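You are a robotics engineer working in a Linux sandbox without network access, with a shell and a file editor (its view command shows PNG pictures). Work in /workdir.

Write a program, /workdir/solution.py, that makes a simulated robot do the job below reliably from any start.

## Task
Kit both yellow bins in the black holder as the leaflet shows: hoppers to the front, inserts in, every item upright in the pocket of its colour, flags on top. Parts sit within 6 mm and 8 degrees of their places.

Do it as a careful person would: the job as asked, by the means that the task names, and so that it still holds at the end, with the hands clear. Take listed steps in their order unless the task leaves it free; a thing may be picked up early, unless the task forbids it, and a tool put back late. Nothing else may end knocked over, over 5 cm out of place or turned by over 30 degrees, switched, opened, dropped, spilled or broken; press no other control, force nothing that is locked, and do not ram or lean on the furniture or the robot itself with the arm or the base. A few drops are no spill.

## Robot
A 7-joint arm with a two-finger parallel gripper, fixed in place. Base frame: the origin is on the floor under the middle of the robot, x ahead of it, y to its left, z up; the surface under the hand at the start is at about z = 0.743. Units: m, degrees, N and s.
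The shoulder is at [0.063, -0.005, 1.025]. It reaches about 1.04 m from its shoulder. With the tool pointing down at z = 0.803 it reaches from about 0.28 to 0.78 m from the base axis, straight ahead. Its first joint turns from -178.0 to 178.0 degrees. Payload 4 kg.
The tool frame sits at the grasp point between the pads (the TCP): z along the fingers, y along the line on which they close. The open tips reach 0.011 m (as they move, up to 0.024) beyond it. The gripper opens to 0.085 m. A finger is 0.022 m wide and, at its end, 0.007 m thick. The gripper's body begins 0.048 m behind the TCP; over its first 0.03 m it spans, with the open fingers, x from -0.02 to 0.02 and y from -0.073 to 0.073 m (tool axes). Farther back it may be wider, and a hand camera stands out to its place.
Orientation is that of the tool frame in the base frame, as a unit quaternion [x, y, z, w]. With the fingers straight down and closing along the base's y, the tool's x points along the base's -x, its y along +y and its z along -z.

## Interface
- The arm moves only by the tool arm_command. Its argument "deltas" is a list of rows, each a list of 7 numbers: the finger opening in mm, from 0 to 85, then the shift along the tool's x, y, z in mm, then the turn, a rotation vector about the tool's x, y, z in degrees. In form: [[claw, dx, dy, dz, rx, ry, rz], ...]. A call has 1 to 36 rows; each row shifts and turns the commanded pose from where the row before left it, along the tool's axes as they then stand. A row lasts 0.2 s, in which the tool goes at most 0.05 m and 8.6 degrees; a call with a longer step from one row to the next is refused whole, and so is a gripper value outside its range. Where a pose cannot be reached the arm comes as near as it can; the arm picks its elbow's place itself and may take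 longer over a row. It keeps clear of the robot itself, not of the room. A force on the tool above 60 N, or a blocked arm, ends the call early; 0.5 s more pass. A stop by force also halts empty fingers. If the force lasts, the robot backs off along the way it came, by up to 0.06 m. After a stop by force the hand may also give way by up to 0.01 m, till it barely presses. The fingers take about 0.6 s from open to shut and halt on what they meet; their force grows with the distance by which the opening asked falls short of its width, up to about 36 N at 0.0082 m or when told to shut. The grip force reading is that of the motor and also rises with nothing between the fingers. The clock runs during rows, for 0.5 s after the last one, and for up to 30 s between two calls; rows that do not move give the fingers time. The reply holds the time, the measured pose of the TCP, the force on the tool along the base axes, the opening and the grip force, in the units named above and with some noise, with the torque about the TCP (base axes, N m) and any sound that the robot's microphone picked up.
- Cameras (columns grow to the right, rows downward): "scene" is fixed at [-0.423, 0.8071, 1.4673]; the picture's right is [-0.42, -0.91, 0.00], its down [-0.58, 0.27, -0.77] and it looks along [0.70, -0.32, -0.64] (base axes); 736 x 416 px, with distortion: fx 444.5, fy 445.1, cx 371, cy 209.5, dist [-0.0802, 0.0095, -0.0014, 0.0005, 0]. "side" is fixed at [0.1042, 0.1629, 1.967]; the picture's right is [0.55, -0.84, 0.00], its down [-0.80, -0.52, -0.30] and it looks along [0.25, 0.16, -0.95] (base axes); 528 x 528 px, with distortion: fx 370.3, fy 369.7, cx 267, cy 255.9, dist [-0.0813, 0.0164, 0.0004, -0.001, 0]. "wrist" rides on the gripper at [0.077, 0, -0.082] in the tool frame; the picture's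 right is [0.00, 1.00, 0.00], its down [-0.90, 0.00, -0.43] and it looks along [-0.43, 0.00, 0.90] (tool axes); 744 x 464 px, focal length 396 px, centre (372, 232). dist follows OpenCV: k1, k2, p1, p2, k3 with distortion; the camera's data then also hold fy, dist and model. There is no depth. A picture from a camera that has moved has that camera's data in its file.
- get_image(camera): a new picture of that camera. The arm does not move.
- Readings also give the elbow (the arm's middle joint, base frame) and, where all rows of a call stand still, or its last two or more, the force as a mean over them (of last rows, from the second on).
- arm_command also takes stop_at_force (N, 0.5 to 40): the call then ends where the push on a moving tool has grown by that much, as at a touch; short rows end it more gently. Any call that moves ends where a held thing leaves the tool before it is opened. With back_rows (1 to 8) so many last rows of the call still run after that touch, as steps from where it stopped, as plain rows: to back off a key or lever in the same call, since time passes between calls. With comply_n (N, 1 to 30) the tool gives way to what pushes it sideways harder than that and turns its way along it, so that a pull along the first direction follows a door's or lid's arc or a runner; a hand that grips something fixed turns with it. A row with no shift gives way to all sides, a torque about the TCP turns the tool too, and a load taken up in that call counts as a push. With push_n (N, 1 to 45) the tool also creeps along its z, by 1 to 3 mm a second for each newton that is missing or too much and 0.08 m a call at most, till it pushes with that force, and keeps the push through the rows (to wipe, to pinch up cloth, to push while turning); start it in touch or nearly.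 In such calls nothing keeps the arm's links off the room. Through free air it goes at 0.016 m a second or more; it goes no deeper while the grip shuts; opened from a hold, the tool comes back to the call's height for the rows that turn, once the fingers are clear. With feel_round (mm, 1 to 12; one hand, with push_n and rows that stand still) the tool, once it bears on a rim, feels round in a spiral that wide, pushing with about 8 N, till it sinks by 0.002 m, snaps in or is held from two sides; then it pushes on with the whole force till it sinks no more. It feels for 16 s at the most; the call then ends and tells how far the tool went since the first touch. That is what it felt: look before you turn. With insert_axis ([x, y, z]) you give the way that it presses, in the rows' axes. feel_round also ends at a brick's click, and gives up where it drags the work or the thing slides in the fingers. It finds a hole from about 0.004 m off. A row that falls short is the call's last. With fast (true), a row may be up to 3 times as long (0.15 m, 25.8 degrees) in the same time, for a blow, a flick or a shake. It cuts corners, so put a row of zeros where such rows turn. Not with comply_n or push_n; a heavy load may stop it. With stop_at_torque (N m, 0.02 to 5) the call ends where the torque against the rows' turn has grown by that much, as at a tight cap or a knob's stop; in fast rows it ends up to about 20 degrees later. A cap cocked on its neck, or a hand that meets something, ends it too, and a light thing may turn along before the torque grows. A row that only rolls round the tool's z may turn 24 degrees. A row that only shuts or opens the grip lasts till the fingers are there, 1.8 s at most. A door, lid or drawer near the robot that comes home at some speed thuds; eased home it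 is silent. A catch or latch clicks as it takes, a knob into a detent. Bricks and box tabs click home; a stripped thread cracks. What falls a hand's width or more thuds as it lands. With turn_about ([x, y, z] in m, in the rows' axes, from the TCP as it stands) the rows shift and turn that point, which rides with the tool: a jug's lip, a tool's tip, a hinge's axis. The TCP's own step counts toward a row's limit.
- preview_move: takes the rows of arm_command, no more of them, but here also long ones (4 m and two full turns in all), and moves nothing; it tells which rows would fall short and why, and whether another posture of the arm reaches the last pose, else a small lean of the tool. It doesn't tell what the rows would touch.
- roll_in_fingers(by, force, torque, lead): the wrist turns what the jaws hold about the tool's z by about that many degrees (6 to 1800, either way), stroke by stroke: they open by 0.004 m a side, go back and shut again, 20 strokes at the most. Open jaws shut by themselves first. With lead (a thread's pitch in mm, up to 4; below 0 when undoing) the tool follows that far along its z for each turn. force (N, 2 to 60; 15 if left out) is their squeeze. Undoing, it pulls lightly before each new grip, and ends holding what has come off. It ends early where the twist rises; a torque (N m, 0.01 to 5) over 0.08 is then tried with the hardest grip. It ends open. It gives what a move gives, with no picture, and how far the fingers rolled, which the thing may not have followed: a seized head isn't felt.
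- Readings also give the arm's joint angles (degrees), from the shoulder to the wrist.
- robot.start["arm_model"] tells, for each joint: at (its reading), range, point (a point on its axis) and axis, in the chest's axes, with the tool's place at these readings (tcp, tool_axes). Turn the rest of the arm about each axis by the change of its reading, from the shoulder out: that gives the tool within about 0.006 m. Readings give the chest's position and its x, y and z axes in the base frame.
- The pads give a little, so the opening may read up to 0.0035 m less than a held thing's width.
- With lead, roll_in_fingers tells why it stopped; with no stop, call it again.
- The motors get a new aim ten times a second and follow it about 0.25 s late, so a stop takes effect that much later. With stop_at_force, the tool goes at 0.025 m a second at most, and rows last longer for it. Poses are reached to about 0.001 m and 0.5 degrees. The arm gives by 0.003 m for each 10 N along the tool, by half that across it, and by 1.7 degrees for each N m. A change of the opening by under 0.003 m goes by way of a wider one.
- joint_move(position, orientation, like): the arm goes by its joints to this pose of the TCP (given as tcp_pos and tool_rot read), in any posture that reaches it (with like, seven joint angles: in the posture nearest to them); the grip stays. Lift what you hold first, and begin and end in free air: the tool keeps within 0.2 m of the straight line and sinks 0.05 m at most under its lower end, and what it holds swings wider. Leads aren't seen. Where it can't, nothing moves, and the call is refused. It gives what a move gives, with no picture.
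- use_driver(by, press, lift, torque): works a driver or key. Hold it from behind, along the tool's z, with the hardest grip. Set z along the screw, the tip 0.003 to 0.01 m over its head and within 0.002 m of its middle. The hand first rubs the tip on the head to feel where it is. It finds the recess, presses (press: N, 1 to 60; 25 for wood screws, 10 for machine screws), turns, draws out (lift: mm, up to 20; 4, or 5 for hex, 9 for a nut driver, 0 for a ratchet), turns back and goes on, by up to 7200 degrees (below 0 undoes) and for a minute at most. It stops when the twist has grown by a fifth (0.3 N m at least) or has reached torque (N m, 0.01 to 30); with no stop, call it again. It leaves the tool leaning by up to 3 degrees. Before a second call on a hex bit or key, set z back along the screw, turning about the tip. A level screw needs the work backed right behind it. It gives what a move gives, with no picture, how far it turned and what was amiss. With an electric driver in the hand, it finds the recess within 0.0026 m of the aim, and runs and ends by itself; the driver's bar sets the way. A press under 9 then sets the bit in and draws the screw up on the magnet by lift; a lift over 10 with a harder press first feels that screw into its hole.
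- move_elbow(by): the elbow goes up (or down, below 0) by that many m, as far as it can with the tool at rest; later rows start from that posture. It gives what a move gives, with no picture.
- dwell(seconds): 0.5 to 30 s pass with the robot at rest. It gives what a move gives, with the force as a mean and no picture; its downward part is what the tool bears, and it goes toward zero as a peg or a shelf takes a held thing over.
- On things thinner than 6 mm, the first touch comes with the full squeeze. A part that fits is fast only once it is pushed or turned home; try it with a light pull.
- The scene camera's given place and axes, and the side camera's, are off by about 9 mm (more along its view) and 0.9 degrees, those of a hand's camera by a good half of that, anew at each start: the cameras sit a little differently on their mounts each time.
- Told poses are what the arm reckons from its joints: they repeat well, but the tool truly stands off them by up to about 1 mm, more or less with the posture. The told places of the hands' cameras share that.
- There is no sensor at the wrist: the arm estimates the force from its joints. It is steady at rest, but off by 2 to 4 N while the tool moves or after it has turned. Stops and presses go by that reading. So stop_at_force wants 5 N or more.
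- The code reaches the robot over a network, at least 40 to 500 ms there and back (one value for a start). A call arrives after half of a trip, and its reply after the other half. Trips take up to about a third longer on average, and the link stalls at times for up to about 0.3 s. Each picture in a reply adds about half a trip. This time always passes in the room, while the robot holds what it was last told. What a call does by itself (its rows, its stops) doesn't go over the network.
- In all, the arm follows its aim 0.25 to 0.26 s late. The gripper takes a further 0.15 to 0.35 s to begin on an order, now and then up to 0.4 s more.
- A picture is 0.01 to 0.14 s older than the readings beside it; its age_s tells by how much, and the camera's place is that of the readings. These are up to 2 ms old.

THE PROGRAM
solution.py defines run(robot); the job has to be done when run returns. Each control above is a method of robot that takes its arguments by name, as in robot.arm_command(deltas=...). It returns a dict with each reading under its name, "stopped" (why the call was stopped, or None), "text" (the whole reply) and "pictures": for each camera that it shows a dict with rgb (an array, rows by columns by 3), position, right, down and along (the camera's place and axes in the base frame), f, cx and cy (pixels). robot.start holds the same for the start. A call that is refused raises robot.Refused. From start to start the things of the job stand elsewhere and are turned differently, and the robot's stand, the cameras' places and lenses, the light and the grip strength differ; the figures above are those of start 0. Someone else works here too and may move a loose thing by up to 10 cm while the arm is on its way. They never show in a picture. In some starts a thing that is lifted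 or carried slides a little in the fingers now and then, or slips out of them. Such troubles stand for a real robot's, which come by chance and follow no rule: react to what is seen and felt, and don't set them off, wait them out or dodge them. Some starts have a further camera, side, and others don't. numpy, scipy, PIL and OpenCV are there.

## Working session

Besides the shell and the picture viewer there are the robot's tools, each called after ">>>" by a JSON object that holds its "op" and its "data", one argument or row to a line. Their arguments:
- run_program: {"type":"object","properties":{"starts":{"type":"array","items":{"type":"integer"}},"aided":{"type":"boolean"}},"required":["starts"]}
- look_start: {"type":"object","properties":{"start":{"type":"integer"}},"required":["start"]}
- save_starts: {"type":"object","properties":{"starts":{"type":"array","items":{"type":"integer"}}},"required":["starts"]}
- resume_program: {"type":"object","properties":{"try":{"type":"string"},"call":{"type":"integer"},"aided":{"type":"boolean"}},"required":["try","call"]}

Start 0 reads:
time: 0.0
tcp_pos: [0.3409, 0.2477, 1.0659]
tool_rot: [0.001, 1.0, 0.0, 0.0]
wrist_force: [0.0, 0.0, 0.0]
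moment: [0.0, 0.0, 0.0]
finger_gap: 0.0852
grasp_force: 0.1
joint angles: [31.7, 9.6, -11.4, 92.5, 1.9, 78.1, 136.6]
elbow: [0.1219, 0.032, 1.4398]
chest position: [0.0, -0.0001, 1.0248]
chest axes: [[1.0, 0.0002, 0.0], [-0.0002, 1.0, 0.0], [0.0, 0.0, 1.0]]
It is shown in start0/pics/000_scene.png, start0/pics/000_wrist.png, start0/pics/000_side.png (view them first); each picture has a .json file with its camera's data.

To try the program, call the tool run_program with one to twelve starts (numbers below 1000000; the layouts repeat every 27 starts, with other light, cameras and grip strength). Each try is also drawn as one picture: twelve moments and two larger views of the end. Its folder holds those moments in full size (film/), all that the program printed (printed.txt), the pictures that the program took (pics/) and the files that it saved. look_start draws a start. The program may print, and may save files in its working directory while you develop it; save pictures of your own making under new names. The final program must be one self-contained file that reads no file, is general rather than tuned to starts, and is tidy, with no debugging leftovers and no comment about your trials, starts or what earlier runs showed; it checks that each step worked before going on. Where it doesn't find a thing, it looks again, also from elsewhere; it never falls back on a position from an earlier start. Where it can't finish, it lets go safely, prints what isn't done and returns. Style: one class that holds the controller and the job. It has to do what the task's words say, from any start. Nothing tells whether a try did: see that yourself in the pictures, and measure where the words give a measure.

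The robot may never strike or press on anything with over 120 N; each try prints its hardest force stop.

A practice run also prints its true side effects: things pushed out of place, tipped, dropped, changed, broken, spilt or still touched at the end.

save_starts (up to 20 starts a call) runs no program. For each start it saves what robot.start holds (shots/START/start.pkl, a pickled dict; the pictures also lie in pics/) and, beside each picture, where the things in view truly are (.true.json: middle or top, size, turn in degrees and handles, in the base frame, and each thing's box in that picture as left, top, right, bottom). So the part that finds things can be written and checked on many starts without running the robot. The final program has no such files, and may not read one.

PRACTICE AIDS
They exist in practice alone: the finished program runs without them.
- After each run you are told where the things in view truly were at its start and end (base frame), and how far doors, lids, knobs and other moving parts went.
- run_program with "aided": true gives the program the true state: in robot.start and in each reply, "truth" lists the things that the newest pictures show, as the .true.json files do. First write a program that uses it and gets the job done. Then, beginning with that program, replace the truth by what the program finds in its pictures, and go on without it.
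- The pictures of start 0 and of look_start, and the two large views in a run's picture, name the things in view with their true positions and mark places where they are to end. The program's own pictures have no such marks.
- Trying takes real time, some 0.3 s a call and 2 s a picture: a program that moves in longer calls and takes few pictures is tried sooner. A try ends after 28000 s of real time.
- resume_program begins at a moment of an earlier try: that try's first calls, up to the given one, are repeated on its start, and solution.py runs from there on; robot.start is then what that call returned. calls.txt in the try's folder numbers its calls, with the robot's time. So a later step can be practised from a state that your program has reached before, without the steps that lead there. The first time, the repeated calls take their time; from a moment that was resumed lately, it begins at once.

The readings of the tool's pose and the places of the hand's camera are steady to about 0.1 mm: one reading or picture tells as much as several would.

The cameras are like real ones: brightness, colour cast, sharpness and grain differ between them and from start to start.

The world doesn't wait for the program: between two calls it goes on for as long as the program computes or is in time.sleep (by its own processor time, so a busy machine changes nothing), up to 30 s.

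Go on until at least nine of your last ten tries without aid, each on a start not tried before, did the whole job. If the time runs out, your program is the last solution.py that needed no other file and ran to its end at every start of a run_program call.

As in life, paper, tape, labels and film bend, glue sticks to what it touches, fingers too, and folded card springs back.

```bash
cd /workdir; ls -laR . | head -50; for f in start0/pics/*.json; do echo $f; cat $f; echo; done; nproc; free -g; python3 -c "import cv2, scipy, numpy; print(cv2.__version__, scipy.__version__, numpy.__version__)"; pip list 2>/dev/null
```

```text
.:
total 16
drwxr-xr-x  4 agent agent 4096 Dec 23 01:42 .
drwxr-xr-x 22 root  root  4096 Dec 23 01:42 ..
drwxr-xr-x  2 agent agent 4096 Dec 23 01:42 pics
drwxr-xr-x  3 agent agent 4096 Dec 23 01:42 start0

./pics:
total 8
drwxr-xr-x 2 agent agent 4096 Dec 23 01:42 .
drwxr-xr-x 4 agent agent 4096 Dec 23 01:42 ..

./start0:
total 12
drwxr-xr-x 3 agent agent 4096 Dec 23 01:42 .
drwxr-xr-x 4 agent agent 4096 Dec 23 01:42 ..
drwxr-xr-x 2 agent agent 4096 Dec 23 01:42 pics

./start0/pics:
total 1292
drwxr-xr-x 2 agent agent   4096 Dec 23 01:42 .
drwxr-xr-x 3 agent agent   4096 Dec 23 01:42 ..
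-rw-r--r-- 1 agent agent    278 Jan  1  1970 000_scene.json
-rw-r--r-- 1 agent agent 465080 Jan  1  1970 000_scene.png
-rw-r--r-- 1 agent agent    274 Jan  1  1970 000_side.json
-rw-r--r-- 1 agent agent 381517 Jan  1  1970 000_side.png
-rw-r--r-- 1 agent agent    193 Jan  1  1970 000_wrist.json
-rw-r--r-- 1 agent agent 446478 Jan  1  1970 000_wrist.png
start0/pics/000_scene.json
{"position": [-0.423, 0.8071, 1.4673], "right": [-0.4191, -0.9079, 0.0], "down": [-0.5791, 0.2674, -0.7701], "along": [0.6992, -0.3228, -0.6379], "f": 444.5, "cx": 371.0, "cy": 209.5, "fy": 445.1, "dist": [-0.0802, 0.0095, -0.0014, 0.0005, 0], "model": "radial", "age_s": 0.034}
start0/pics/000_side.json
{"position": [0.1042, 0.1629, 1.967], "right": [0.5485, -0.8361, 0.0], "down": [-0.7981, -0.5235, -0.2983], "along": [0.2494, 0.1636, -0.9545], "f": 370.3, "cx": 267.0, "cy": 255.9, "fy": 369.7, "dist": [-0.0813, 0.0164, 0.0004, -0.001, 0], "model": "radial", "age_s": 0.03}
start0/pics/000_wrist.json
{"position": [0.2634, 0.2479, 1.1477], "right": [0.0005, 1.0, -0.0005], "down": [0.9028, -0.0002, 0.43], "along": [0.43, -0.0006, -0.9028], "f": 395.9, "cx": 372.0, "cy": 232.0, "age_s": 0.035}
2
               total        used        free      shared  buff/cache   available
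Mem:               3           0           3           0           0           3
Swap:              0           0           0
4.12.0 1.16.1 2.3.5
```

View /workdir/start0/pics/000_scene.png

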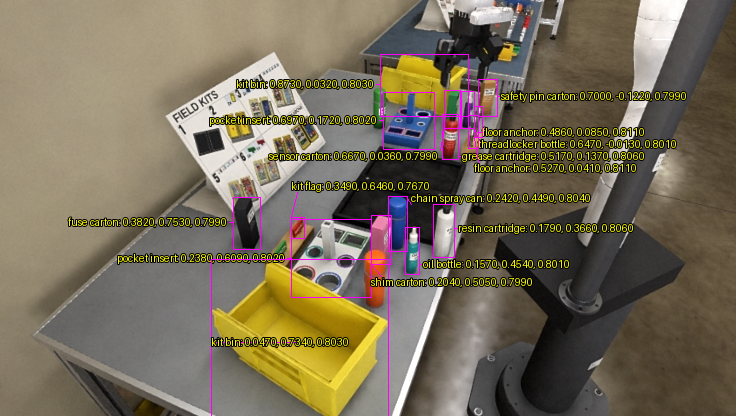

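View /workdir/start0/pics/000_wrist.png

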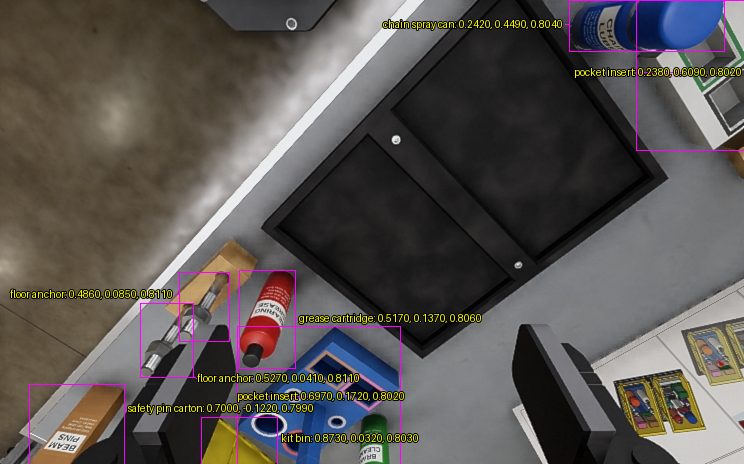

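View /workdir/start0/pics/000_side.png

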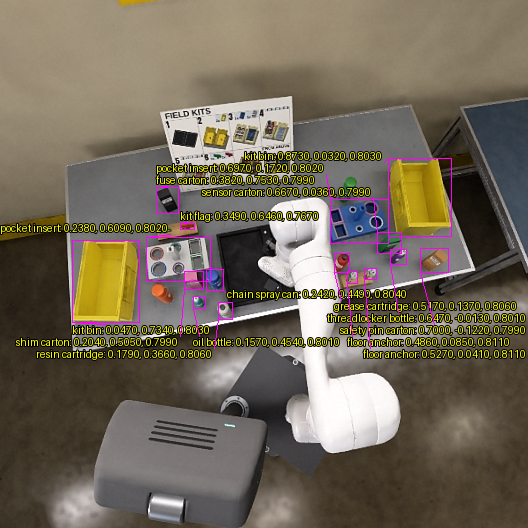

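>>> {"op": "save_starts", "data": {
  "starts": [0,1,2,3,4,5,6,7,8,9,10,11,12,13,14,15,16,17,18,19]
}}

```text
shots/0: start.pkl, pics/000_scene.true.json, pics/000_wrist.true.json, pics/000_side.true.json
shots/1: start.pkl, pics/000_scene.true.json, pics/000_wrist.true.json, pics/000_side.true.json
shots/2: start.pkl, pics/000_scene.true.json, pics/000_wrist.true.json, pics/000_side.true.json
shots/3: start.pkl, pics/000_scene.true.json, pics/000_wrist.true.json, pics/000_side.true.json
shots/4: start.pkl, pics/000_scene.true.json, pics/000_wrist.true.json, pics/000_side.true.json
shots/5: start.pkl, pics/000_scene.true.json, pics/000_wrist.true.json, pics/000_side.true.json
shots/6: start.pkl, pics/000_scene.true.json, pics/000_wrist.true.json, pics/000_side.true.json
shots/7: start.pkl, pics/000_scene.true.json, pics/000_wrist.true.json, pics/000_side.true.json
shots/8: start.pkl, pics/000_scene.true.json, pics/000_wrist.true.json, pics/000_side.true.json
shots/9: start.pkl, pics/000_scene.true.json, pics/000_wrist.true.json, pics/000_side.true.json
shots/10: start.pkl, pics/000_scene.true.json, pics/000_wrist.true.json, pics/000_side.true.json
shots/11: start.pkl, pics/000_scene.true.json, pics/000_wrist.true.json, pics/000_side.true.json
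shots/12: start.pkl, pics/000_scene.true.json, pics/000_wrist.true.json, pics/000_side.true.json
shots/13: start.pkl, pics/000_scene.true.json, pics/000_wrist.true.json, pics/000_side.true.json
shots/14: start.pkl, pics/000_scene.true.json, pics/000_wrist.true.json, pics/000_side.true.json
shots/15: start.pkl, pics/000_scene.true.json, pics/000_wrist.true.json, pics/000_side.true.json
shots/16: start.pkl, pics/000_scene.true.json, pics/000_wrist.true.json, pics/000_side.true.json
shots/17: start.pkl, pics/000_scene.true.json, pics/000_wrist.true.json, pics/000_side.true.json
shots/18: start.pkl, pics/000_scene.true.json, pics/000_wrist.true.json, pics/000_side.true.json
shots/19: start.pkl, pics/000_scene.true.json, pics/000_wrist.true.json, pics/000_side.true.json
```

>>> {"op": "look_start", "data": {
  "start": 1
}}

```text
time: 0.0
tcp_pos: [0.383, -0.2545, 1.0024]
tool_rot: [0.0, 1.0, 0.0, 0.0]
wrist_force: [0.0, 0.0, 0.0]
moment: [0.0, 0.0, 0.0]
finger_gap: 0.0851
grasp_force: 0.0
joint angles: [-26.3, 16.5, 15.8, 95.7, -4.8, 68.5, -136.7]
elbow: [0.1659, -0.059, 1.4279]
chest position: [-0.0, 0.0001, 1.0247]
chest axes: [[1.0, -0.0004, 0.0], [0.0004, 1.0, 0.0], [0.0, 0.0, 1.0]]
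pictures: runs/002_start1/pics/000_scene.png, runs/002_start1/pics/000_wrist.png, runs/002_start1/pics/000_side.png
```

```bash
cd /workdir; ls shots/0/pics; for c in scene wrist side; do echo $c; python3 -c "
import json
d=json.load(open('shots/0/pics/000_$c.true.json'))
if isinstance(d,dict):
  for k,v in d.items():
    if isinstance(v,list):
      print(k)
      for x in v: print('  ',x)
    else: print(k,v)
else:
  for x in d: print(x)
"; done; python3 -c "
import pickle
d=pickle.load(open('shots/0/start.pkl','rb'))
for k,v in d.items():
  if k!='pictures': print(k,v)
for k,v in d['pictures'].items(): print(k,{a:(b.shape if hasattr(b,'shape') else b) for a,b in v.items()})
"
```

```text
000_scene.json
000_scene.png
000_scene.true.json
000_side.json
000_side.png
000_side.true.json
000_wrist.json
000_wrist.png
000_wrist.true.json
scene
time_s 0.0
things
   {'name': 'pocket insert', 'centre': [0.238, 0.609, 0.802], 'size': [0.114, 0.204, 0.125], 'yaw': 45.0, 'tilt': 0, 'foot_top_z': [0.74, 0.865], 'box': [291, 219, 371, 297]}
   {'name': 'kit bin', 'centre': [0.047, 0.734, 0.803], 'size': [0.142, 0.269, 0.127], 'yaw': -57.0, 'tilt': 0, 'foot_top_z': [0.74, 0.867], 'box': [211, 259, 388, 422]}
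   {'name': 'chain spray can', 'centre': [0.242, 0.449, 0.804], 'size': [0.04, 0.04, 0.128], 'yaw': 40.0, 'tilt': 0, 'foot_top_z': [0.74, 0.868], 'box': [388, 196, 407, 251]}
   {'name': 'grease cartridge', 'centre': [0.517, 0.137, 0.806], 'size': [0.035, 0.035, 0.133], 'yaw': -124.0, 'tilt': 0, 'foot_top_z': [0.74, 0.873], 'box': [442, 114, 458, 159]}
   {'name': 'threadlocker bottle', 'centre': [0.647, -0.013, 0.801], 'size': [0.026, 0.026, 0.122], 'yaw': -17.0, 'tilt': 0, 'foot_top_z': [0.74, 0.862], 'box': [461, 91, 474, 128]}
   {'name': 'oil bottle', 'centre': [0.157, 0.454, 0.801], 'size': [0.026, 0.026, 0.122], 'yaw': -65.0, 'tilt': 0, 'foot_top_z': [0.74, 0.862], 'box': [405, 227, 419, 274]}
   {'name': 'sensor carton', 'centre': [0.667, 0.036, 0.799], 'size': [0.04, 0.028, 0.118], 'yaw': 137.0, 'tilt': 0, 'foot_top_z': [0.74, 0.858], 'box': [444, 90, 460, 128]}
   {'name': 'fuse carton', 'centre': [0.382, 0.753, 0.799], 'size': [0.04, 0.028, 0.118], 'yaw': -31.0, 'tilt': 0, 'foot_top_z': [0.74, 0.858], 'box': [233, 197, 260, 249]}
   {'name': 'kit flag', 'centre': [0.349, 0.646, 0.767], 'size': [0.044, 0.006, 0.042], 'yaw': -45.0, 'tilt': 0, 'foot_top_z': [0.746, 0.788], 'box': [291, 217, 304, 238]}
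   {'name': 'pocket insert', 'centre': [0.697, 0.172, 0.802], 'size': [0.114, 0.204, 0.125], 'yaw': 47.0, 'tilt': 0, 'foot_top_z': [0.74, 0.865], 'box': [383, 92, 434, 149]}
   {'name': 'kit bin', 'centre': [0.873, 0.032, 0.803], 'size': [0.142, 0.269, 0.127], 'yaw': -55.0, 'tilt': 0, 'foot_top_z': [0.74, 0.867], 'box': [380, 54, 468, 116]}
   {'name': 'safety pin carton', 'centre': [0.7, -0.122, 0.799], 'size': [0.04, 0.028, 0.118], 'yaw': -104.0, 'tilt': 0, 'foot_top_z': [0.74, 0.858], 'box': [478, 79, 497, 116]}
   {'name': 'shim carton', 'centre': [0.204, 0.505, 0.799], 'size': [0.04, 0.028, 0.118], 'yaw': -48.0, 'tilt': 0, 'foot_top_z': [0.74, 0.858], 'box': [371, 215, 391, 264]}
   {'name': 'floor anchor', 'centre': [0.486, 0.085, 0.811], 'size': [0.024, 0.024, 0.13], 'yaw': -48.0, 'tilt': 0, 'foot_top_z': [0.746, 0.876], 'box': [468, 115, 478, 148]}
   {'name': 'floor anchor', 'centre': [0.527, 0.041, 0.811], 'size': [0.024, 0.024, 0.13], 'yaw': -45.0, 'tilt': 0, 'foot_top_z': [0.746, 0.876], 'box': [474, 106, 482, 137]}
   {'name': 'resin cartridge', 'centre': [0.179, 0.366, 0.806], 'size': [0.035, 0.035, 0.133], 'yaw': -41.0, 'tilt': 0, 'foot_top_z': [0.74, 0.873], 'box': [433, 204, 454, 257]}
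wrist
time_s 0.0
things
   {'name': 'pocket insert', 'centre': [0.238, 0.609, 0.802], 'size': [0.114, 0.204, 0.125], 'yaw': 45.0, 'tilt': 0, 'foot_top_z': [0.74, 0.865], 'box': [636, 0, 744, 150]}
   {'name': 'kit bin', 'centre': [0.047, 0.734, 0.803], 'size': [0.142, 0.269, 0.127], 'yaw': -57.0, 'tilt': 0, 'foot_top_z': [0.74, 0.867]}
   {'name': 'chain spray can', 'centre': [0.242, 0.449, 0.804], 'size': [0.04, 0.04, 0.128], 'yaw': 40.0, 'tilt': 0, 'foot_top_z': [0.74, 0.868], 'box': [569, 0, 724, 51]}
   {'name': 'grease cartridge', 'centre': [0.517, 0.137, 0.806], 'size': [0.035, 0.035, 0.133], 'yaw': -124.0, 'tilt': 0, 'foot_top_z': [0.74, 0.873], 'box': [239, 270, 295, 368]}
   {'name': 'threadlocker bottle', 'centre': [0.647, -0.013, 0.801], 'size': [0.026, 0.026, 0.122], 'yaw': -17.0, 'tilt': 0, 'foot_top_z': [0.74, 0.862]}
   {'name': 'oil bottle', 'centre': [0.157, 0.454, 0.801], 'size': [0.026, 0.026, 0.122], 'yaw': -65.0, 'tilt': 0, 'foot_top_z': [0.74, 0.862]}
   {'name': 'sensor carton', 'centre': [0.667, 0.036, 0.799], 'size': [0.04, 0.028, 0.118], 'yaw': 137.0, 'tilt': 0, 'foot_top_z': [0.74, 0.858]}
   {'name': 'fuse carton', 'centre': [0.382, 0.753, 0.799], 'size': [0.04, 0.028, 0.118], 'yaw': -31.0, 'tilt': 0, 'foot_top_z': [0.74, 0.858]}
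   {'name': 'kit flag', 'centre': [0.349, 0.646, 0.767], 'size': [0.044, 0.006, 0.042], 'yaw': -45.0, 'tilt': 0, 'foot_top_z': [0.746, 0.788]}
   {'name': 'pocket insert', 'centre': [0.697, 0.172, 0.802], 'size': [0.114, 0.204, 0.125], 'yaw': 47.0, 'tilt': 0, 'foot_top_z': [0.74, 0.865], 'box': [237, 326, 400, 464]}
   {'name': 'kit bin', 'centre': [0.873, 0.032, 0.803], 'size': [0.142, 0.269, 0.127], 'yaw': -55.0, 'tilt': 0, 'foot_top_z': [0.74, 0.867], 'box': [201, 417, 277, 464]}
   {'name': 'safety pin carton', 'centre': [0.7, -0.122, 0.799], 'size': [0.04, 0.028, 0.118], 'yaw': -104.0, 'tilt': 0, 'foot_top_z': [0.74, 0.858], 'box': [29, 384, 124, 464]}
   {'name': 'shim carton', 'centre': [0.204, 0.505, 0.799], 'size': [0.04, 0.028, 0.118], 'yaw': -48.0, 'tilt': 0, 'foot_top_z': [0.74, 0.858]}
   {'name': 'floor anchor', 'centre': [0.486, 0.085, 0.811], 'size': [0.024, 0.024, 0.13], 'yaw': -48.0, 'tilt': 0, 'foot_top_z': [0.746, 0.876], 'box': [179, 272, 229, 341]}
   {'name': 'floor anchor', 'centre': [0.527, 0.041, 0.811], 'size': [0.024, 0.024, 0.13], 'yaw': -45.0, 'tilt': 0, 'foot_top_z': [0.746, 0.876], 'box': [140, 303, 193, 377]}
   {'name': 'resin cartridge', 'centre': [0.179, 0.366, 0.806], 'size': [0.035, 0.035, 0.133], 'yaw': -41.0, 'tilt': 0, 'foot_top_z': [0.74, 0.873]}
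side
time_s 0.0
things
   {'name': 'pocket insert', 'centre': [0.238, 0.609, 0.802], 'size': [0.114, 0.204, 0.125], 'yaw': 45.0, 'tilt': 0, 'foot_top_z': [0.74, 0.865], 'box': [146, 237, 210, 281]}
   {'name': 'kit bin', 'centre': [0.047, 0.734, 0.803], 'size': [0.142, 0.269, 0.127], 'yaw': -57.0, 'tilt': 0, 'foot_top_z': [0.74, 0.867], 'box': [72, 240, 139, 322]}
   {'name': 'chain spray can', 'centre': [0.242, 0.449, 0.804], 'size': [0.04, 0.04, 0.128], 'yaw': 40.0, 'tilt': 0, 'foot_top_z': [0.74, 0.868], 'box': [206, 269, 223, 290]}
   {'name': 'grease cartridge', 'centre': [0.517, 0.137, 0.806], 'size': [0.035, 0.035, 0.133], 'yaw': -124.0, 'tilt': 0, 'foot_top_z': [0.74, 0.873], 'box': [334, 253, 349, 272]}
   {'name': 'threadlocker bottle', 'centre': [0.647, -0.013, 0.801], 'size': [0.026, 0.026, 0.122], 'yaw': -17.0, 'tilt': 0, 'foot_top_z': [0.74, 0.862], 'box': [390, 249, 406, 264]}
   {'name': 'oil bottle', 'centre': [0.157, 0.454, 0.801], 'size': [0.026, 0.026, 0.122], 'yaw': -65.0, 'tilt': 0, 'foot_top_z': [0.74, 0.862], 'box': [193, 296, 205, 308]}
   {'name': 'sensor carton', 'centre': [0.667, 0.036, 0.799], 'size': [0.04, 0.028, 0.118], 'yaw': 137.0, 'tilt': 0, 'foot_top_z': [0.74, 0.858], 'box': [377, 232, 401, 253]}
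   {'name': 'fuse carton', 'centre': [0.382, 0.753, 0.799], 'size': [0.04, 0.028, 0.118], 'yaw': -31.0, 'tilt': 0, 'foot_top_z': [0.74, 0.858], 'box': [156, 187, 178, 213]}
   {'name': 'kit flag', 'centre': [0.349, 0.646, 0.767], 'size': [0.044, 0.006, 0.042], 'yaw': -45.0, 'tilt': 0, 'foot_top_z': [0.746, 0.788], 'box': [180, 223, 194, 229]}
   {'name': 'pocket insert', 'centre': [0.697, 0.172, 0.802], 'size': [0.114, 0.204, 0.125], 'yaw': 47.0, 'tilt': 0, 'foot_top_z': [0.74, 0.865], 'box': [330, 199, 388, 243]}
   {'name': 'kit bin', 'centre': [0.873, 0.032, 0.803], 'size': [0.142, 0.269, 0.127], 'yaw': -55.0, 'tilt': 0, 'foot_top_z': [0.74, 0.867], 'box': [388, 158, 451, 236]}
   {'name': 'safety pin carton', 'centre': [0.7, -0.122, 0.799], 'size': [0.04, 0.028, 0.118], 'yaw': -104.0, 'tilt': 0, 'foot_top_z': [0.74, 0.858], 'box': [420, 248, 448, 272]}
   {'name': 'shim carton', 'centre': [0.204, 0.505, 0.799], 'size': [0.04, 0.028, 0.118], 'yaw': -48.0, 'tilt': 0, 'foot_top_z': [0.74, 0.858], 'box': [184, 271, 203, 289]}
   {'name': 'floor anchor', 'centre': [0.486, 0.085, 0.811], 'size': [0.024, 0.024, 0.13], 'yaw': -48.0, 'tilt': 0, 'foot_top_z': [0.746, 0.876], 'box': [347, 271, 357, 283]}
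   {'name': 'floor anchor', 'centre': [0.527, 0.041, 0.811], 'size': [0.024, 0.024, 0.13], 'yaw': -45.0, 'tilt': 0, 'foot_top_z': [0.746, 0.876], 'box': [364, 268, 376, 279]}
   {'name': 'resin cartridge', 'centre': [0.179, 0.366, 0.806], 'size': [0.035, 0.035, 0.133], 'yaw': -41.0, 'tilt': 0, 'foot_top_z': [0.74, 0.873], 'box': [218, 302, 232, 319]}
stopped None
text time: 0.0
tcp_pos: [0.3409, 0.2477, 1.0659]
tool_rot: [0.001, 1.0, 0.0, 0.0]
wrist_force: [0.0, 0.0, 0.0]
moment: [0.0, 0.0, 0.0]
finger_gap: 0.0852
grasp_force: 0.1
joint angles: [31.7, 9.6, -11.4, 92.5, 1.9, 78.1, 136.6]
elbow: [0.1219, 0.032, 1.4398]
chest position: [0.0, -0.0001, 1.0248]
chest axes: [[1.0, 0.0002, 0.0], [-0.0002, 1.0, 0.0], [0.0, 0.0, 1.0]]
time 0.0
tcp_pos [0.3409, 0.2477, 1.0659]
tool_rot [0.001, 1.0, 0.0, 0.0]
wrist_force [0.0, 0.0, 0.0]
moment [0.0, 0.0, 0.0]
finger_gap 0.0852
grasp_force 0.1
joint angles [31.7, 9.6, -11.4, 92.5, 1.9, 78.1, 136.6]
elbow [0.1219, 0.032, 1.4398]
chest position [0.0, -0.0001, 1.0248]
chest axes [[1.0, 0.0002, 0.0], [-0.0002, 1.0, 0.0], [0.0, 0.0, 1.0]]
arm_model {'at': [31.66, 9.6, -11.41, 92.47, 1.93, 78.11, 136.6], 'range': [[-175.0, 175.0], [-126.0, 126.0], [-175.0, 175.0], [2.0, 145.0], [-175.0, 175.0], [-117.0, 117.0], [-175.0, 175.0]], 'point': [[0.06, 0.0, -0.1284], [0.0628, -0.0046, 0.0], [0.096, 0.0084, 0.2074], [0.1215, 0.0315, 0.4151], [0.2656, 0.1761, 0.3724], [0.3409, 0.2473, 0.3506], [0.3408, 0.2475, 0.1831]], 'axis': [[0.0, 0.0, 1.0], [-0.5249, 0.8512, 0.0], [-0.1419, -0.0875, -0.986], [-0.6806, 0.7319, 0.033], [-0.712, -0.6713, 0.2058], [-0.686, 0.7276, 0.0001], [-0.0001, -0.0002, 1.0]], 'slides': [False, False, False, False, False, False, False], 'tcp': [0.3408, 0.2475, 0.0411], 'tool_axes': [[-1.0, 0.0015, -0.0001], [0.0015, 1.0, 0.0002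], [0.0001, 0.0002, -1.0]]}
scene {'position': (3,), 'right': (3,), 'down': (3,), 'along': (3,), 'f': 444.5, 'cx': 371.0, 'cy': 209.5, 'fy': 445.1, 'dist': (5,), 'model': 'radial', 'age_s': 0.034, 'rgb': (416, 736, 3)}
wrist {'position': (3,), 'right': (3,), 'down': (3,), 'along': (3,), 'f': 395.9, 'cx': 372.0, 'cy': 232.0, 'age_s': 0.035, 'rgb': (464, 744, 3)}
side {'position': (3,), 'right': (3,), 'down': (3,), 'along': (3,), 'f': 370.3, 'cx': 267.0, 'cy': 255.9, 'fy': 369.7, 'dist': (5,), 'model': 'radial', 'age_s': 0.03, 'rgb': (528, 528, 3)}
```

View /workdir/runs/002_start1/pics/000_scene.png

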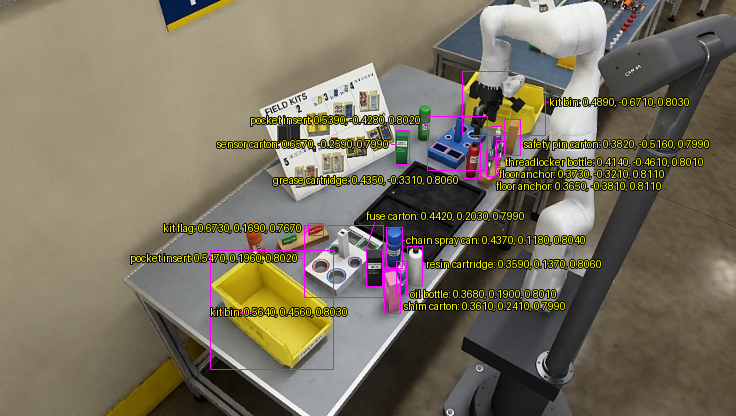

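View /workdir/runs/002_start1/pics/000_side.png

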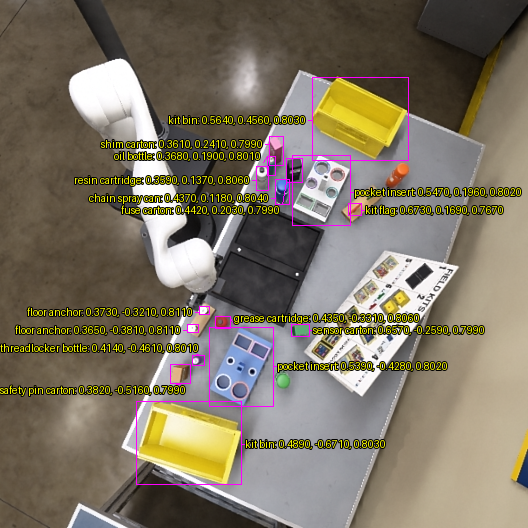

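>>> {"op": "save_starts", "data": {
  "starts": [20,21,22,23,24,25,26,27,28,29,30,31,32,33,34,35,36,37,38,39]
}}

```text
shots/20: start.pkl, pics/000_scene.true.json, pics/000_wrist.true.json, pics/000_side.true.json
shots/21: start.pkl, pics/000_scene.true.json, pics/000_wrist.true.json, pics/000_side.true.json
shots/22: start.pkl, pics/000_scene.true.json, pics/000_wrist.true.json, pics/000_side.true.json
shots/23: start.pkl, pics/000_scene.true.json, pics/000_wrist.true.json, pics/000_side.true.json
shots/24: start.pkl, pics/000_scene.true.json, pics/000_wrist.true.json, pics/000_side.true.json
shots/25: start.pkl, pics/000_scene.true.json, pics/000_wrist.true.json, pics/000_side.true.json
shots/26: start.pkl, pics/000_scene.true.json, pics/000_wrist.true.json, pics/000_side.true.json
shots/27: start.pkl, pics/000_scene.true.json, pics/000_wrist.true.json, pics/000_side.true.json
shots/28: start.pkl, pics/000_scene.true.json, pics/000_wrist.true.json, pics/000_side.true.json
shots/29: start.pkl, pics/000_scene.true.json, pics/000_wrist.true.json, pics/000_side.true.json
shots/30: start.pkl, pics/000_scene.true.json, pics/000_wrist.true.json, pics/000_side.true.json
shots/31: start.pkl, pics/000_scene.true.json, pics/000_wrist.true.json, pics/000_side.true.json
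shots/32: start.pkl, pics/000_scene.true.json, pics/000_wrist.true.json, pics/000_side.true.json
shots/33: start.pkl, pics/000_scene.true.json, pics/000_wrist.true.json, pics/000_side.true.json
shots/34: start.pkl, pics/000_scene.true.json, pics/000_wrist.true.json, pics/000_side.true.json
shots/35: start.pkl, pics/000_scene.true.json, pics/000_wrist.true.json, pics/000_side.true.json
shots/36: start.pkl, pics/000_scene.true.json, pics/000_wrist.true.json, pics/000_side.true.json
shots/37: start.pkl, pics/000_scene.true.json, pics/000_wrist.true.json, pics/000_side.true.json
shots/38: start.pkl, pics/000_scene.true.json, pics/000_wrist.true.json, pics/000_side.true.json
shots/39: start.pkl, pics/000_scene.true.json, pics/000_wrist.true.json, pics/000_side.true.json
```

```bash
cd /workdir; mkdir -p dev; cat > dev/tab.py <<'E'
import json,pickle,numpy as np
for s in list(range(0,28)):
    d=json.load(open(f'shots/{s}/pics/000_scene.true.json'))
    st=pickle.load(open(f'shots/{s}/start.pkl','rb'))
    print('start',s,st['tcp_pos'],st['joint angles'],list(st['pictures']),st['chest position'], len(d['things']))
    if s<4 or s==27:
      for t in d['things']: print('    ',t['name'],t['centre'],t['size'],t['yaw'],t['foot_top_z'])
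    else:
      print('    ',[(t['name'][:8],t['centre'][:2],t['yaw']) for t in d['things'] if t['name'] in('kit bin','pocket insert','kit flag')])
E
python3 dev/tab.py
python3 -c "
from PIL import Image
for c in ['scene','side']:
  im=Image.open(f'shots/0/pics/000_{c}.png'); 
  box={'scene':(150,30,520,410),'side':(50,80,490,340)}[c]
  im=im.crop(box); im.resize((im.width*3,im.height*3),Image.LANCZOS).save(f'dev/z_{c}.png')
"
```

```text
start 0 [0.3409, 0.2477, 1.0659] [31.7, 9.6, -11.4, 92.5, 1.9, 78.1, 136.6] ['scene', 'wrist', 'side'] [0.0, -0.0001, 1.0248] 16
     pocket insert [0.238, 0.609, 0.802] [0.114, 0.204, 0.125] 45.0 [0.74, 0.865]
     kit bin [0.047, 0.734, 0.803] [0.142, 0.269, 0.127] -57.0 [0.74, 0.867]
     chain spray can [0.242, 0.449, 0.804] [0.04, 0.04, 0.128] 40.0 [0.74, 0.868]
     grease cartridge [0.517, 0.137, 0.806] [0.035, 0.035, 0.133] -124.0 [0.74, 0.873]
     threadlocker bottle [0.647, -0.013, 0.801] [0.026, 0.026, 0.122] -17.0 [0.74, 0.862]
     oil bottle [0.157, 0.454, 0.801] [0.026, 0.026, 0.122] -65.0 [0.74, 0.862]
     sensor carton [0.667, 0.036, 0.799] [0.04, 0.028, 0.118] 137.0 [0.74, 0.858]
     fuse carton [0.382, 0.753, 0.799] [0.04, 0.028, 0.118] -31.0 [0.74, 0.858]
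     kit flag [0.349, 0.646, 0.767] [0.044, 0.006, 0.042] -45.0 [0.746, 0.788]
     pocket insert [0.697, 0.172, 0.802] [0.114, 0.204, 0.125] 47.0 [0.74, 0.865]
     kit bin [0.873, 0.032, 0.803] [0.142, 0.269, 0.127] -55.0 [0.74, 0.867]
     safety pin carton [0.7, -0.122, 0.799] [0.04, 0.028, 0.118] -104.0 [0.74, 0.858]
     shim carton [0.204, 0.505, 0.799] [0.04, 0.028, 0.118] -48.0 [0.74, 0.858]
     floor anchor [0.486, 0.085, 0.811] [0.024, 0.024, 0.13] -48.0 [0.746, 0.876]
     floor anchor [0.527, 0.041, 0.811] [0.024, 0.024, 0.13] -45.0 [0.746, 0.876]
     resin cartridge [0.179, 0.366, 0.806] [0.035, 0.035, 0.133] -41.0 [0.74, 0.873]
start 1 [0.383, -0.2545, 1.0024] [-26.3, 16.5, 15.8, 95.7, -4.8, 68.5, -136.7] ['scene', 'wrist', 'side'] [-0.0, 0.0001, 1.0247] 16
     pocket insert [0.547, 0.196, 0.802] [0.114, 0.204, 0.125] -3.0 [0.74, 0.865]
     kit bin [0.564, 0.456, 0.803] [0.142, 0.269, 0.127] 85.0 [0.74, 0.867]
     chain spray can [0.437, 0.118, 0.804] [0.04, 0.04, 0.128] -158.0 [0.74, 0.868]
     grease cartridge [0.435, -0.331, 0.806] [0.035, 0.035, 0.133] -110.0 [0.74, 0.873]
     threadlocker bottle [0.414, -0.461, 0.801] [0.026, 0.026, 0.122] -87.0 [0.74, 0.862]
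     oil bottle [0.368, 0.19, 0.801] [0.026, 0.026, 0.122] -89.0 [0.74, 0.862]
     sensor carton [0.657, -0.259, 0.799] [0.04, 0.028, 0.118] 31.0 [0.74, 0.858]
     fuse carton [0.442, 0.203, 0.799] [0.04, 0.028, 0.118] -144.0 [0.74, 0.858]
     kit flag [0.673, 0.169, 0.767] [0.044, 0.006, 0.042] -117.0 [0.746, 0.788]
     pocket insert [0.539, -0.428, 0.802] [0.114, 0.204, 0.125] -3.0 [0.74, 0.865]
     kit bin [0.489, -0.671, 0.803] [0.142, 0.269, 0.127] 98.0 [0.74, 0.867]
     safety pin carton [0.382, -0.516, 0.799] [0.04, 0.028, 0.118] -75.0 [0.74, 0.858]
     shim carton [0.361, 0.241, 0.799] [0.04, 0.028, 0.118] 143.0 [0.74, 0.858]
     floor anchor [0.373, -0.321, 0.811] [0.024, 0.024, 0.13] -99.0 [0.746, 0.876]
     floor anchor [0.365, -0.381, 0.811] [0.024, 0.024, 0.13] -96.0 [0.746, 0.876]
     resin cartridge [0.359, 0.137, 0.806] [0.035, 0.035, 0.133] 15.0 [0.74, 0.873]
start 2 [0.4585, -0.0394, 1.057] [121.6, -45.2, 79.2, 91.4, 44.6, 96.5, 139.8] ['scene', 'wrist', 'side'] [-0.0001, -0.0001, 1.0247] 16
     pocket insert [0.309, 0.467, 0.802] [0.114, 0.204, 0.125] 45.0 [0.74, 0.865]
     kit bin [0.097, 0.611, 0.803] [0.142, 0.269, 0.127] 122.0 [0.74, 0.867]
     chain spray can [0.64, 0.385, 0.804] [0.04, 0.04, 0.128] -109.0 [0.74, 0.868]
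     grease cartridge [0.577, 0.314, 0.806] [0.035, 0.035, 0.133] 100.0 [0.74, 0.873]
     threadlocker bottle [0.663, -0.143, 0.801] [0.026, 0.026, 0.122] -60.0 [0.74, 0.862]
     oil bottle [0.197, 0.331, 0.801] [0.026, 0.026, 0.122] -44.0 [0.74, 0.862]
     sensor carton [0.629, -0.004, 0.799] [0.04, 0.028, 0.118] -48.0 [0.74, 0.858]
     fuse carton [0.301, 0.31, 0.799] [0.04, 0.028, 0.118] -170.0 [0.74, 0.858]
     kit flag [0.447, 0.561, 0.767] [0.044, 0.006, 0.042] -23.0 [0.746, 0.788]
     pocket insert [0.736, 0.028, 0.802] [0.114, 0.204, 0.125] 40.0 [0.74, 0.865]
     kit bin [0.878, -0.171, 0.803] [0.142, 0.269, 0.127] 151.0 [0.74, 0.867]
     safety pin carton [0.718, -0.129, 0.799] [0.04, 0.028, 0.118] -43.0 [0.74, 0.858]
     shim carton [0.264, 0.377, 0.799] [0.04, 0.028, 0.118] 54.0 [0.74, 0.858]
     floor anchor [0.563, -0.038, 0.811] [0.024, 0.024, 0.13] -54.0 [0.746, 0.876]
     floor anchor [0.599, -0.085, 0.811] [0.024, 0.024, 0.13] -51.0 [0.746, 0.876]
     resin cartridge [0.233, 0.252, 0.806] [0.035, 0.035, 0.133] 10.0 [0.74, 0.873]
start 3 [0.4158, 0.1954, 1.0626] [2.6, 16.7, -35.0, 87.0, 9.6, 79.4, 141.8] ['scene', 'wrist', 'side'] [-0.0002, -0.0001, 1.0249] 16
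     pocket insert [0.238, 0.609, 0.802] [0.114, 0.204, 0.125] 45.0 [0.74, 0.865]
     kit bin [0.103, 0.789, 0.803] [0.142, 0.269, 0.127] 126.0 [0.74, 0.867]
     chain spray can [0.215, 0.49, 0.804] [0.04, 0.04, 0.128] 51.0 [0.74, 0.868]
     grease cartridge [0.487, 0.134, 0.806] [0.035, 0.035, 0.133] -118.0 [0.74, 0.873]
     threadlocker bottle [0.569, -0.013, 0.801] [0.026, 0.026, 0.122] -38.0 [0.74, 0.862]
     oil bottle [0.15, 0.478, 0.801] [0.026, 0.026, 0.122] -67.0 [0.74, 0.862]
     sensor carton [0.625, 0.386, 0.799] [0.04, 0.028, 0.118] 0.0 [0.74, 0.858]
     fuse carton [0.245, 0.294, 0.799] [0.04, 0.028, 0.118] 145.0 [0.74, 0.858]
     kit flag [0.368, 0.69, 0.767] [0.044, 0.006, 0.042] -65.0 [0.746, 0.788]
     pocket insert [0.673, 0.163, 0.802] [0.114, 0.204, 0.125] 41.0 [0.74, 0.865]
     kit bin [0.865, 0.02, 0.803] [0.142, 0.269, 0.127] 136.0 [0.74, 0.867]
     safety pin carton [0.665, -0.025, 0.799] [0.04, 0.028, 0.118] -62.0 [0.74, 0.858]
     shim carton [0.056, 0.504, 0.799] [0.04, 0.028, 0.118] -6.0 [0.74, 0.858]
     floor anchor [0.563, 0.105, 0.811] [0.024, 0.024, 0.13] -38.0 [0.746, 0.876]
     floor anchor [0.611, 0.069, 0.811] [0.024, 0.024, 0.13] -35.0 [0.746, 0.876]
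     resin cartridge [0.188, 0.421, 0.806] [0.035, 0.035, 0.133] 117.0 [0.74, 0.873]
start 4 [0.1489, 0.4353, 1.0701] [80.5, 18.3, 3.1, 79.8, -0.9, 81.8, 102.5] ['scene', 'wrist', 'side'] [-0.0, -0.0, 1.025] 16
     [('pocket i', [0.167, 0.609], 45.0), ('kit bin', [-0.016, 0.736], 127.0), ('kit flag', [0.297, 0.688], -45.0), ('pocket i', [0.634, 0.156], 52.0), ('kit bin', [0.755, -0.037], 147.0)]
start 5 [0.5206, 0.0901, 1.0323] [-24.8, 36.8, -65.7, 78.8, 33.2, 85.1, 141.1] ['scene', 'wrist', 'side'] [-0.0001, -0.0001, 1.0249] 16
     [('pocket i', [0.296, 0.481], 45.0), ('kit bin', [0.08, 0.606], 149.0), ('kit flag', [0.415, 0.507], -42.0), ('pocket i', [0.77, -0.008], 49.0), ('kit bin', [0.948, -0.13], -46.0)]
start 6 [0.1764, 0.4239, 1.0504] [70.2, 18.5, -6.0, 83.3, 2.0, 78.3, 103.7] ['scene', 'wrist', 'side'] [-0.0001, 0.0001, 1.0248] 16
     [('pocket i', [0.202, 0.644], 45.0), ('kit bin', [0.052, 0.835], 118.0), ('kit flag', [0.315, 0.682], -46.0), ('pocket i', [0.644, 0.203], 45.0), ('kit bin', [0.811, 0.047], -30.0)]
start 7 [0.1744, 0.425, 1.0627] [70.2, 18.3, -6.5, 81.4, 2.1, 80.4, 103.2] ['scene', 'wrist', 'side'] [0.0001, 0.0, 1.0247] 16
     [('pocket i', [0.278, 0.566], 47.0), ('kit bin', [0.075, 0.724], -54.0), ('kit flag', [0.426, 0.619], -74.0), ('pocket i', [0.719, 0.146], 50.0), ('kit bin', [0.892, -0.01], 150.0)]
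start 8 [0.3259, 0.3245, 1.0546] [48.7, 15.5, -2.4, 86.6, 0.7, 77.8, 128.9] ['scene', 'wrist', 'side'] [-0.0, 0.0001, 1.0248] 16
     [('pocket i', [0.165, 0.548], 52.0), ('kit bin', [-0.031, 0.711], 112.0), ('kit flag', [0.333, 0.566], -54.0), ('pocket i', [0.644, 0.139], 43.0), ('kit bin', [0.791, -0.033], 124.0)]
start 9 [0.447, 0.3087, 1.0595] [34.9, 26.0, -5.9, 70.4, 2.6, 83.7, 139.5] ['scene', 'wrist', 'side'] [0.0001, 0.0, 1.0248] 16
     [('pocket i', [0.497, 0.249], 4.0), ('kit bin', [0.411, 0.517], 89.0), ('kit flag', [0.663, 0.137], -67.0), ('pocket i', [0.491, -0.348], 4.0), ('kit bin', [0.43, -0.599], -109.0)]
start 10 [0.3568, 0.2815, 1.0417] [37.3, 14.8, -7.8, 90.2, 2.0, 75.1, 134.6] ['scene', 'wrist', 'side'] [-0.0003, 0.0001, 1.0247] 16
     [('pocket i', [0.528, 0.236], -4.0), ('kit bin', [0.46, 0.439], 86.0), ('kit flag', [0.645, 0.112], -97.0), ('pocket i', [0.556, -0.408], -5.0), ('kit bin', [0.556, -0.656], -73.0)]
start 11 [0.458, 0.0383, 1.0518] [-37.9, 23.8, -63.1, 89.1, 21.4, 80.3, 153.1] ['scene', 'wrist', 'side'] [0.0001, -0.0, 1.0246] 16
     [('pocket i', [0.303, 0.501], 48.0), ('kit bin', [0.116, 0.611], 130.0), ('kit flag', [0.497, 0.526], -35.0), ('pocket i', [0.774, 0.082], 47.0), ('kit bin', [1.002, -0.054], 120.0)]
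start 12 [0.2656, 0.3753, 1.0725] [58.7, 16.2, -3.2, 82.4, 0.9, 81.4, 118.0] ['scene', 'wrist', 'side'] [-0.0002, 0.0002, 1.0247] 16
     [('pocket i', [0.294, 0.549], 45.0), ('kit bin', [0.136, 0.672], 136.0), ('kit flag', [0.45, 0.561], -78.0), ('pocket i', [0.738, 0.099], 47.0), ('kit bin', [0.922, -0.063], -57.0)]
start 13 [0.1845, 0.3767, 1.0272] [71.2, 13.4, -0.4, 94.6, 0.1, 71.9, 108.5] ['scene', 'wrist', 'side'] [0.0, 0.0, 1.0247] 16
     [('pocket i', [0.301, 0.46], 41.0), ('kit bin', [0.118, 0.639], 118.0), ('kit flag', [0.439, 0.544], -39.0), ('pocket i', [0.75, 0.034], 46.0), ('kit bin', [0.921, -0.138], 144.0)]
start 14 [0.5228, 0.1564, 0.9808] [-8.4, 34.7, -46.2, 81.7, 25.3, 74.2, 140.4] ['scene', 'wrist', 'side'] [-0.0001, -0.0001, 1.0249] 16
     [('pocket i', [0.296, 0.551], 42.0), ('kit bin', [0.093, 0.642], 141.0), ('kit flag', [0.488, 0.526], -38.0), ('pocket i', [0.762, 0.089], 44.0), ('kit bin', [0.863, -0.142], 137.0)]
start 15 [0.3866, 0.236, 1.071] [17.4, 14.5, -23.8, 86.5, 5.9, 80.3, 138.4] ['scene', 'wrist', 'side'] [-0.0, 0.0001, 1.0248] 16
     [('pocket i', [0.232, 0.535], 46.0), ('kit bin', [0.046, 0.711], 154.0), ('kit flag', [0.364, 0.608], -43.0), ('pocket i', [0.704, 0.098], 47.0), ('kit bin', [0.823, -0.084], 134.0)]
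start 16 [0.449, 0.1642, 1.0529] [-9.9, 22.1, -47.6, 85.4, 16.4, 79.6, 141.5] ['scene', 'wrist', 'side'] [0.0001, -0.0002, 1.0248] 16
     [('pocket i', [0.281, 0.55], 46.0), ('kit bin', [0.077, 0.719], 154.0), ('kit flag', [0.366, 0.625], -56.0), ('pocket i', [0.706, 0.13], 49.0), ('kit bin', [0.848, -0.032], 136.0)]
start 17 [0.4946, 0.1971, 1.0222] [1.2, 29.0, -37.9, 78.9, 17.6, 78.2, 140.9] ['scene', 'wrist', 'side'] [0.0001, -0.0, 1.0249] 16
     [('pocket i', [0.216, 0.627], 46.0), ('kit bin', [0.049, 0.786], 151.0), ('kit flag', [0.364, 0.657], -40.0), ('pocket i', [0.686, 0.179], 44.0), ('kit bin', [0.871, 0.035], 154.0)]
start 18 [-0.0032, 0.4604, 0.9973] [95.5, 23.5, -3.2, 85.8, 1.4, 70.5, 81.1] ['scene', 'wrist', 'side'] [0.0001, 0.0001, 1.0247] 16
     [('pocket i', [0.216, 0.604], 41.0), ('kit bin', [0.023, 0.742], 151.0), ('kit flag', [0.352, 0.654], -38.0), ('pocket i', [0.668, 0.172], 41.0), ('kit bin', [0.864, 0.017], 118.0)]
start 19 [0.4628, 0.2845, 1.0281] [27.4, 26.9, -12.6, 75.4, 5.8, 78.3, 140.2] ['scene', 'wrist', 'side'] [0.0001, 0.0, 1.0248] 16
     [('pocket i', [0.167, 0.609], 45.0), ('kit bin', [-0.009, 0.796], 118.0), ('kit flag', [0.304, 0.655], -44.0), ('pocket i', [0.607, 0.177], 43.0), ('kit bin', [0.761, -0.032], 150.0)]
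start 20 [0.5422, 0.0399, 0.981] [-26.0, 36.7, -53.5, 82.5, 29.8, 75.6, 150.5] ['scene', 'wrist', 'side'] [-0.0002, -0.0, 1.0249] 16
     [('pocket i', [0.273, 0.502], 45.0), ('kit bin', [0.121, 0.669], 133.0), ('kit flag', [0.392, 0.54], -42.0), ('pocket i', [0.732, 0.055], 42.0), ('kit bin', [0.876, -0.121], -39.0)]
start 21 [0.1083, 0.4465, 1.064] [88.1, 19.1, 6.5, 79.8, -2.2, 81.2, 98.4] ['scene', 'wrist', 'side'] [-0.0001, 0.0001, 1.0247] 16
     [('pocket i', [0.344, 0.503], 45.0), ('kit bin', [0.117, 0.631], -30.0), ('kit flag', [0.54, 0.484], -41.0), ('pocket i', [0.793, 0.033], 50.0), ('kit bin', [0.951, -0.129], -30.0)]
start 22 [0.2263, 0.4003, 1.0379] [67.2, 17.8, -0.1, 86.5, 0.1, 75.6, 112.7] ['scene', 'wrist', 'side'] [-0.0001, -0.0, 1.0248] 16
     [('pocket i', [0.238, 0.538], 45.0), ('kit bin', [0.053, 0.701], 126.0), ('kit flag', [0.376, 0.613], -45.0), ('pocket i', [0.665, 0.098], 42.0), ('kit bin', [0.823, -0.107], 115.0)]
start 23 [0.4575, 0.0481, 1.085] [-41.8, 38.0, -91.1, 83.9, 38.2, 95.4, 134.6] ['scene', 'wrist', 'side'] [0.0001, 0.0001, 1.0248] 16
     [('pocket i', [0.586, 0.253], 6.0), ('kit bin', [0.587, 0.525], -102.0), ('kit flag', [0.705, 0.222], -96.0), ('pocket i', [0.598, -0.358], -7.0), ('kit bin', [0.583, -0.603], 67.0)]
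start 24 [0.5244, 0.1427, 1.0042] [-10.8, 33.7, -48.0, 79.3, 25.0, 77.8, 142.4] ['scene', 'wrist', 'side'] [-0.0003, 0.0, 1.0248] 16
     [('pocket i', [0.219, 0.621], 49.0), ('kit bin', [0.047, 0.765], 141.0), ('kit flag', [0.45, 0.657], -80.0), ('pocket i', [0.682, 0.171], 44.0), ('kit bin', [0.789, -0.052], 135.0)]
start 25 [0.3539, 0.3294, 0.9973] [45.5, 20.6, -3.6, 90.3, 1.4, 69.0, 130.7] ['scene', 'wrist', 'side'] [-0.0001, -0.0002, 1.025] 16
     [('pocket i', [0.273, 0.502], 45.0), ('kit bin', [0.072, 0.661], -22.0), ('kit flag', [0.414, 0.594], -27.0), ('pocket i', [0.717, 0.076], 40.0), ('kit bin', [0.884, -0.07], 140.0)]
start 26 [0.3602, 0.2856, 1.0747] [39.4, 14.5, -5.3, 84.4, 1.3, 81.1, 135.3] ['scene', 'wrist', 'side'] [0.0, -0.0001, 1.0247] 16
     [('pocket i', [0.202, 0.644], 45.0), ('kit bin', [0.076, 0.847], 143.0), ('kit flag', [0.306, 0.696], -45.0), ('pocket i', [0.651, 0.222], 45.0), ('kit bin', [0.822, 0.037], 111.0)]
start 27 [0.2709, 0.3712, 1.0519] [59.3, 16.6, -1.3, 85.6, 0.4, 77.8, 119.5] ['scene', 'wrist', 'side'] [0.0, 0.0002, 1.0247] 16
     pocket insert [0.238, 0.609, 0.802] [0.114, 0.204, 0.125] 44.0 [0.74, 0.865]
     kit bin [0.047, 0.734, 0.803] [0.142, 0.269, 0.127] -57.0 [0.74, 0.867]
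     chain spray can [0.242, 0.449, 0.804] [0.04, 0.04, 0.128] 40.0 [0.74, 0.868]
     grease cartridge [0.517, 0.137, 0.806] [0.035, 0.035, 0.133] -124.0 [0.74, 0.873]
     threadlocker bottle [0.647, -0.013, 0.801] [0.026, 0.026, 0.122] -17.0 [0.74, 0.862]
     oil bottle [0.157, 0.454, 0.801] [0.026, 0.026, 0.122] -65.0 [0.74, 0.862]
     sensor carton [0.667, 0.036, 0.799] [0.04, 0.028, 0.118] 137.0 [0.74, 0.858]
     fuse carton [0.382, 0.753, 0.799] [0.04, 0.028, 0.118] -31.0 [0.74, 0.858]
     kit flag [0.349, 0.646, 0.767] [0.044, 0.006, 0.042] -45.0 [0.746, 0.788]
     pocket insert [0.697, 0.172, 0.802] [0.114, 0.204, 0.125] 47.0 [0.74, 0.865]
     kit bin [0.873, 0.032, 0.803] [0.142, 0.269, 0.127] -55.0 [0.74, 0.867]
     safety pin carton [0.7, -0.122, 0.799] [0.04, 0.028, 0.118] -104.0 [0.74, 0.858]
     shim carton [0.204, 0.505, 0.799] [0.04, 0.028, 0.118] -48.0 [0.74, 0.858]
     floor anchor [0.486, 0.085, 0.811] [0.024, 0.024, 0.13] -48.0 [0.746, 0.876]
     floor anchor [0.527, 0.041, 0.811] [0.024, 0.024, 0.13] -45.0 [0.746, 0.876]
     resin cartridge [0.179, 0.366, 0.806] [0.035, 0.035, 0.133] -41.0 [0.74, 0.873]
```

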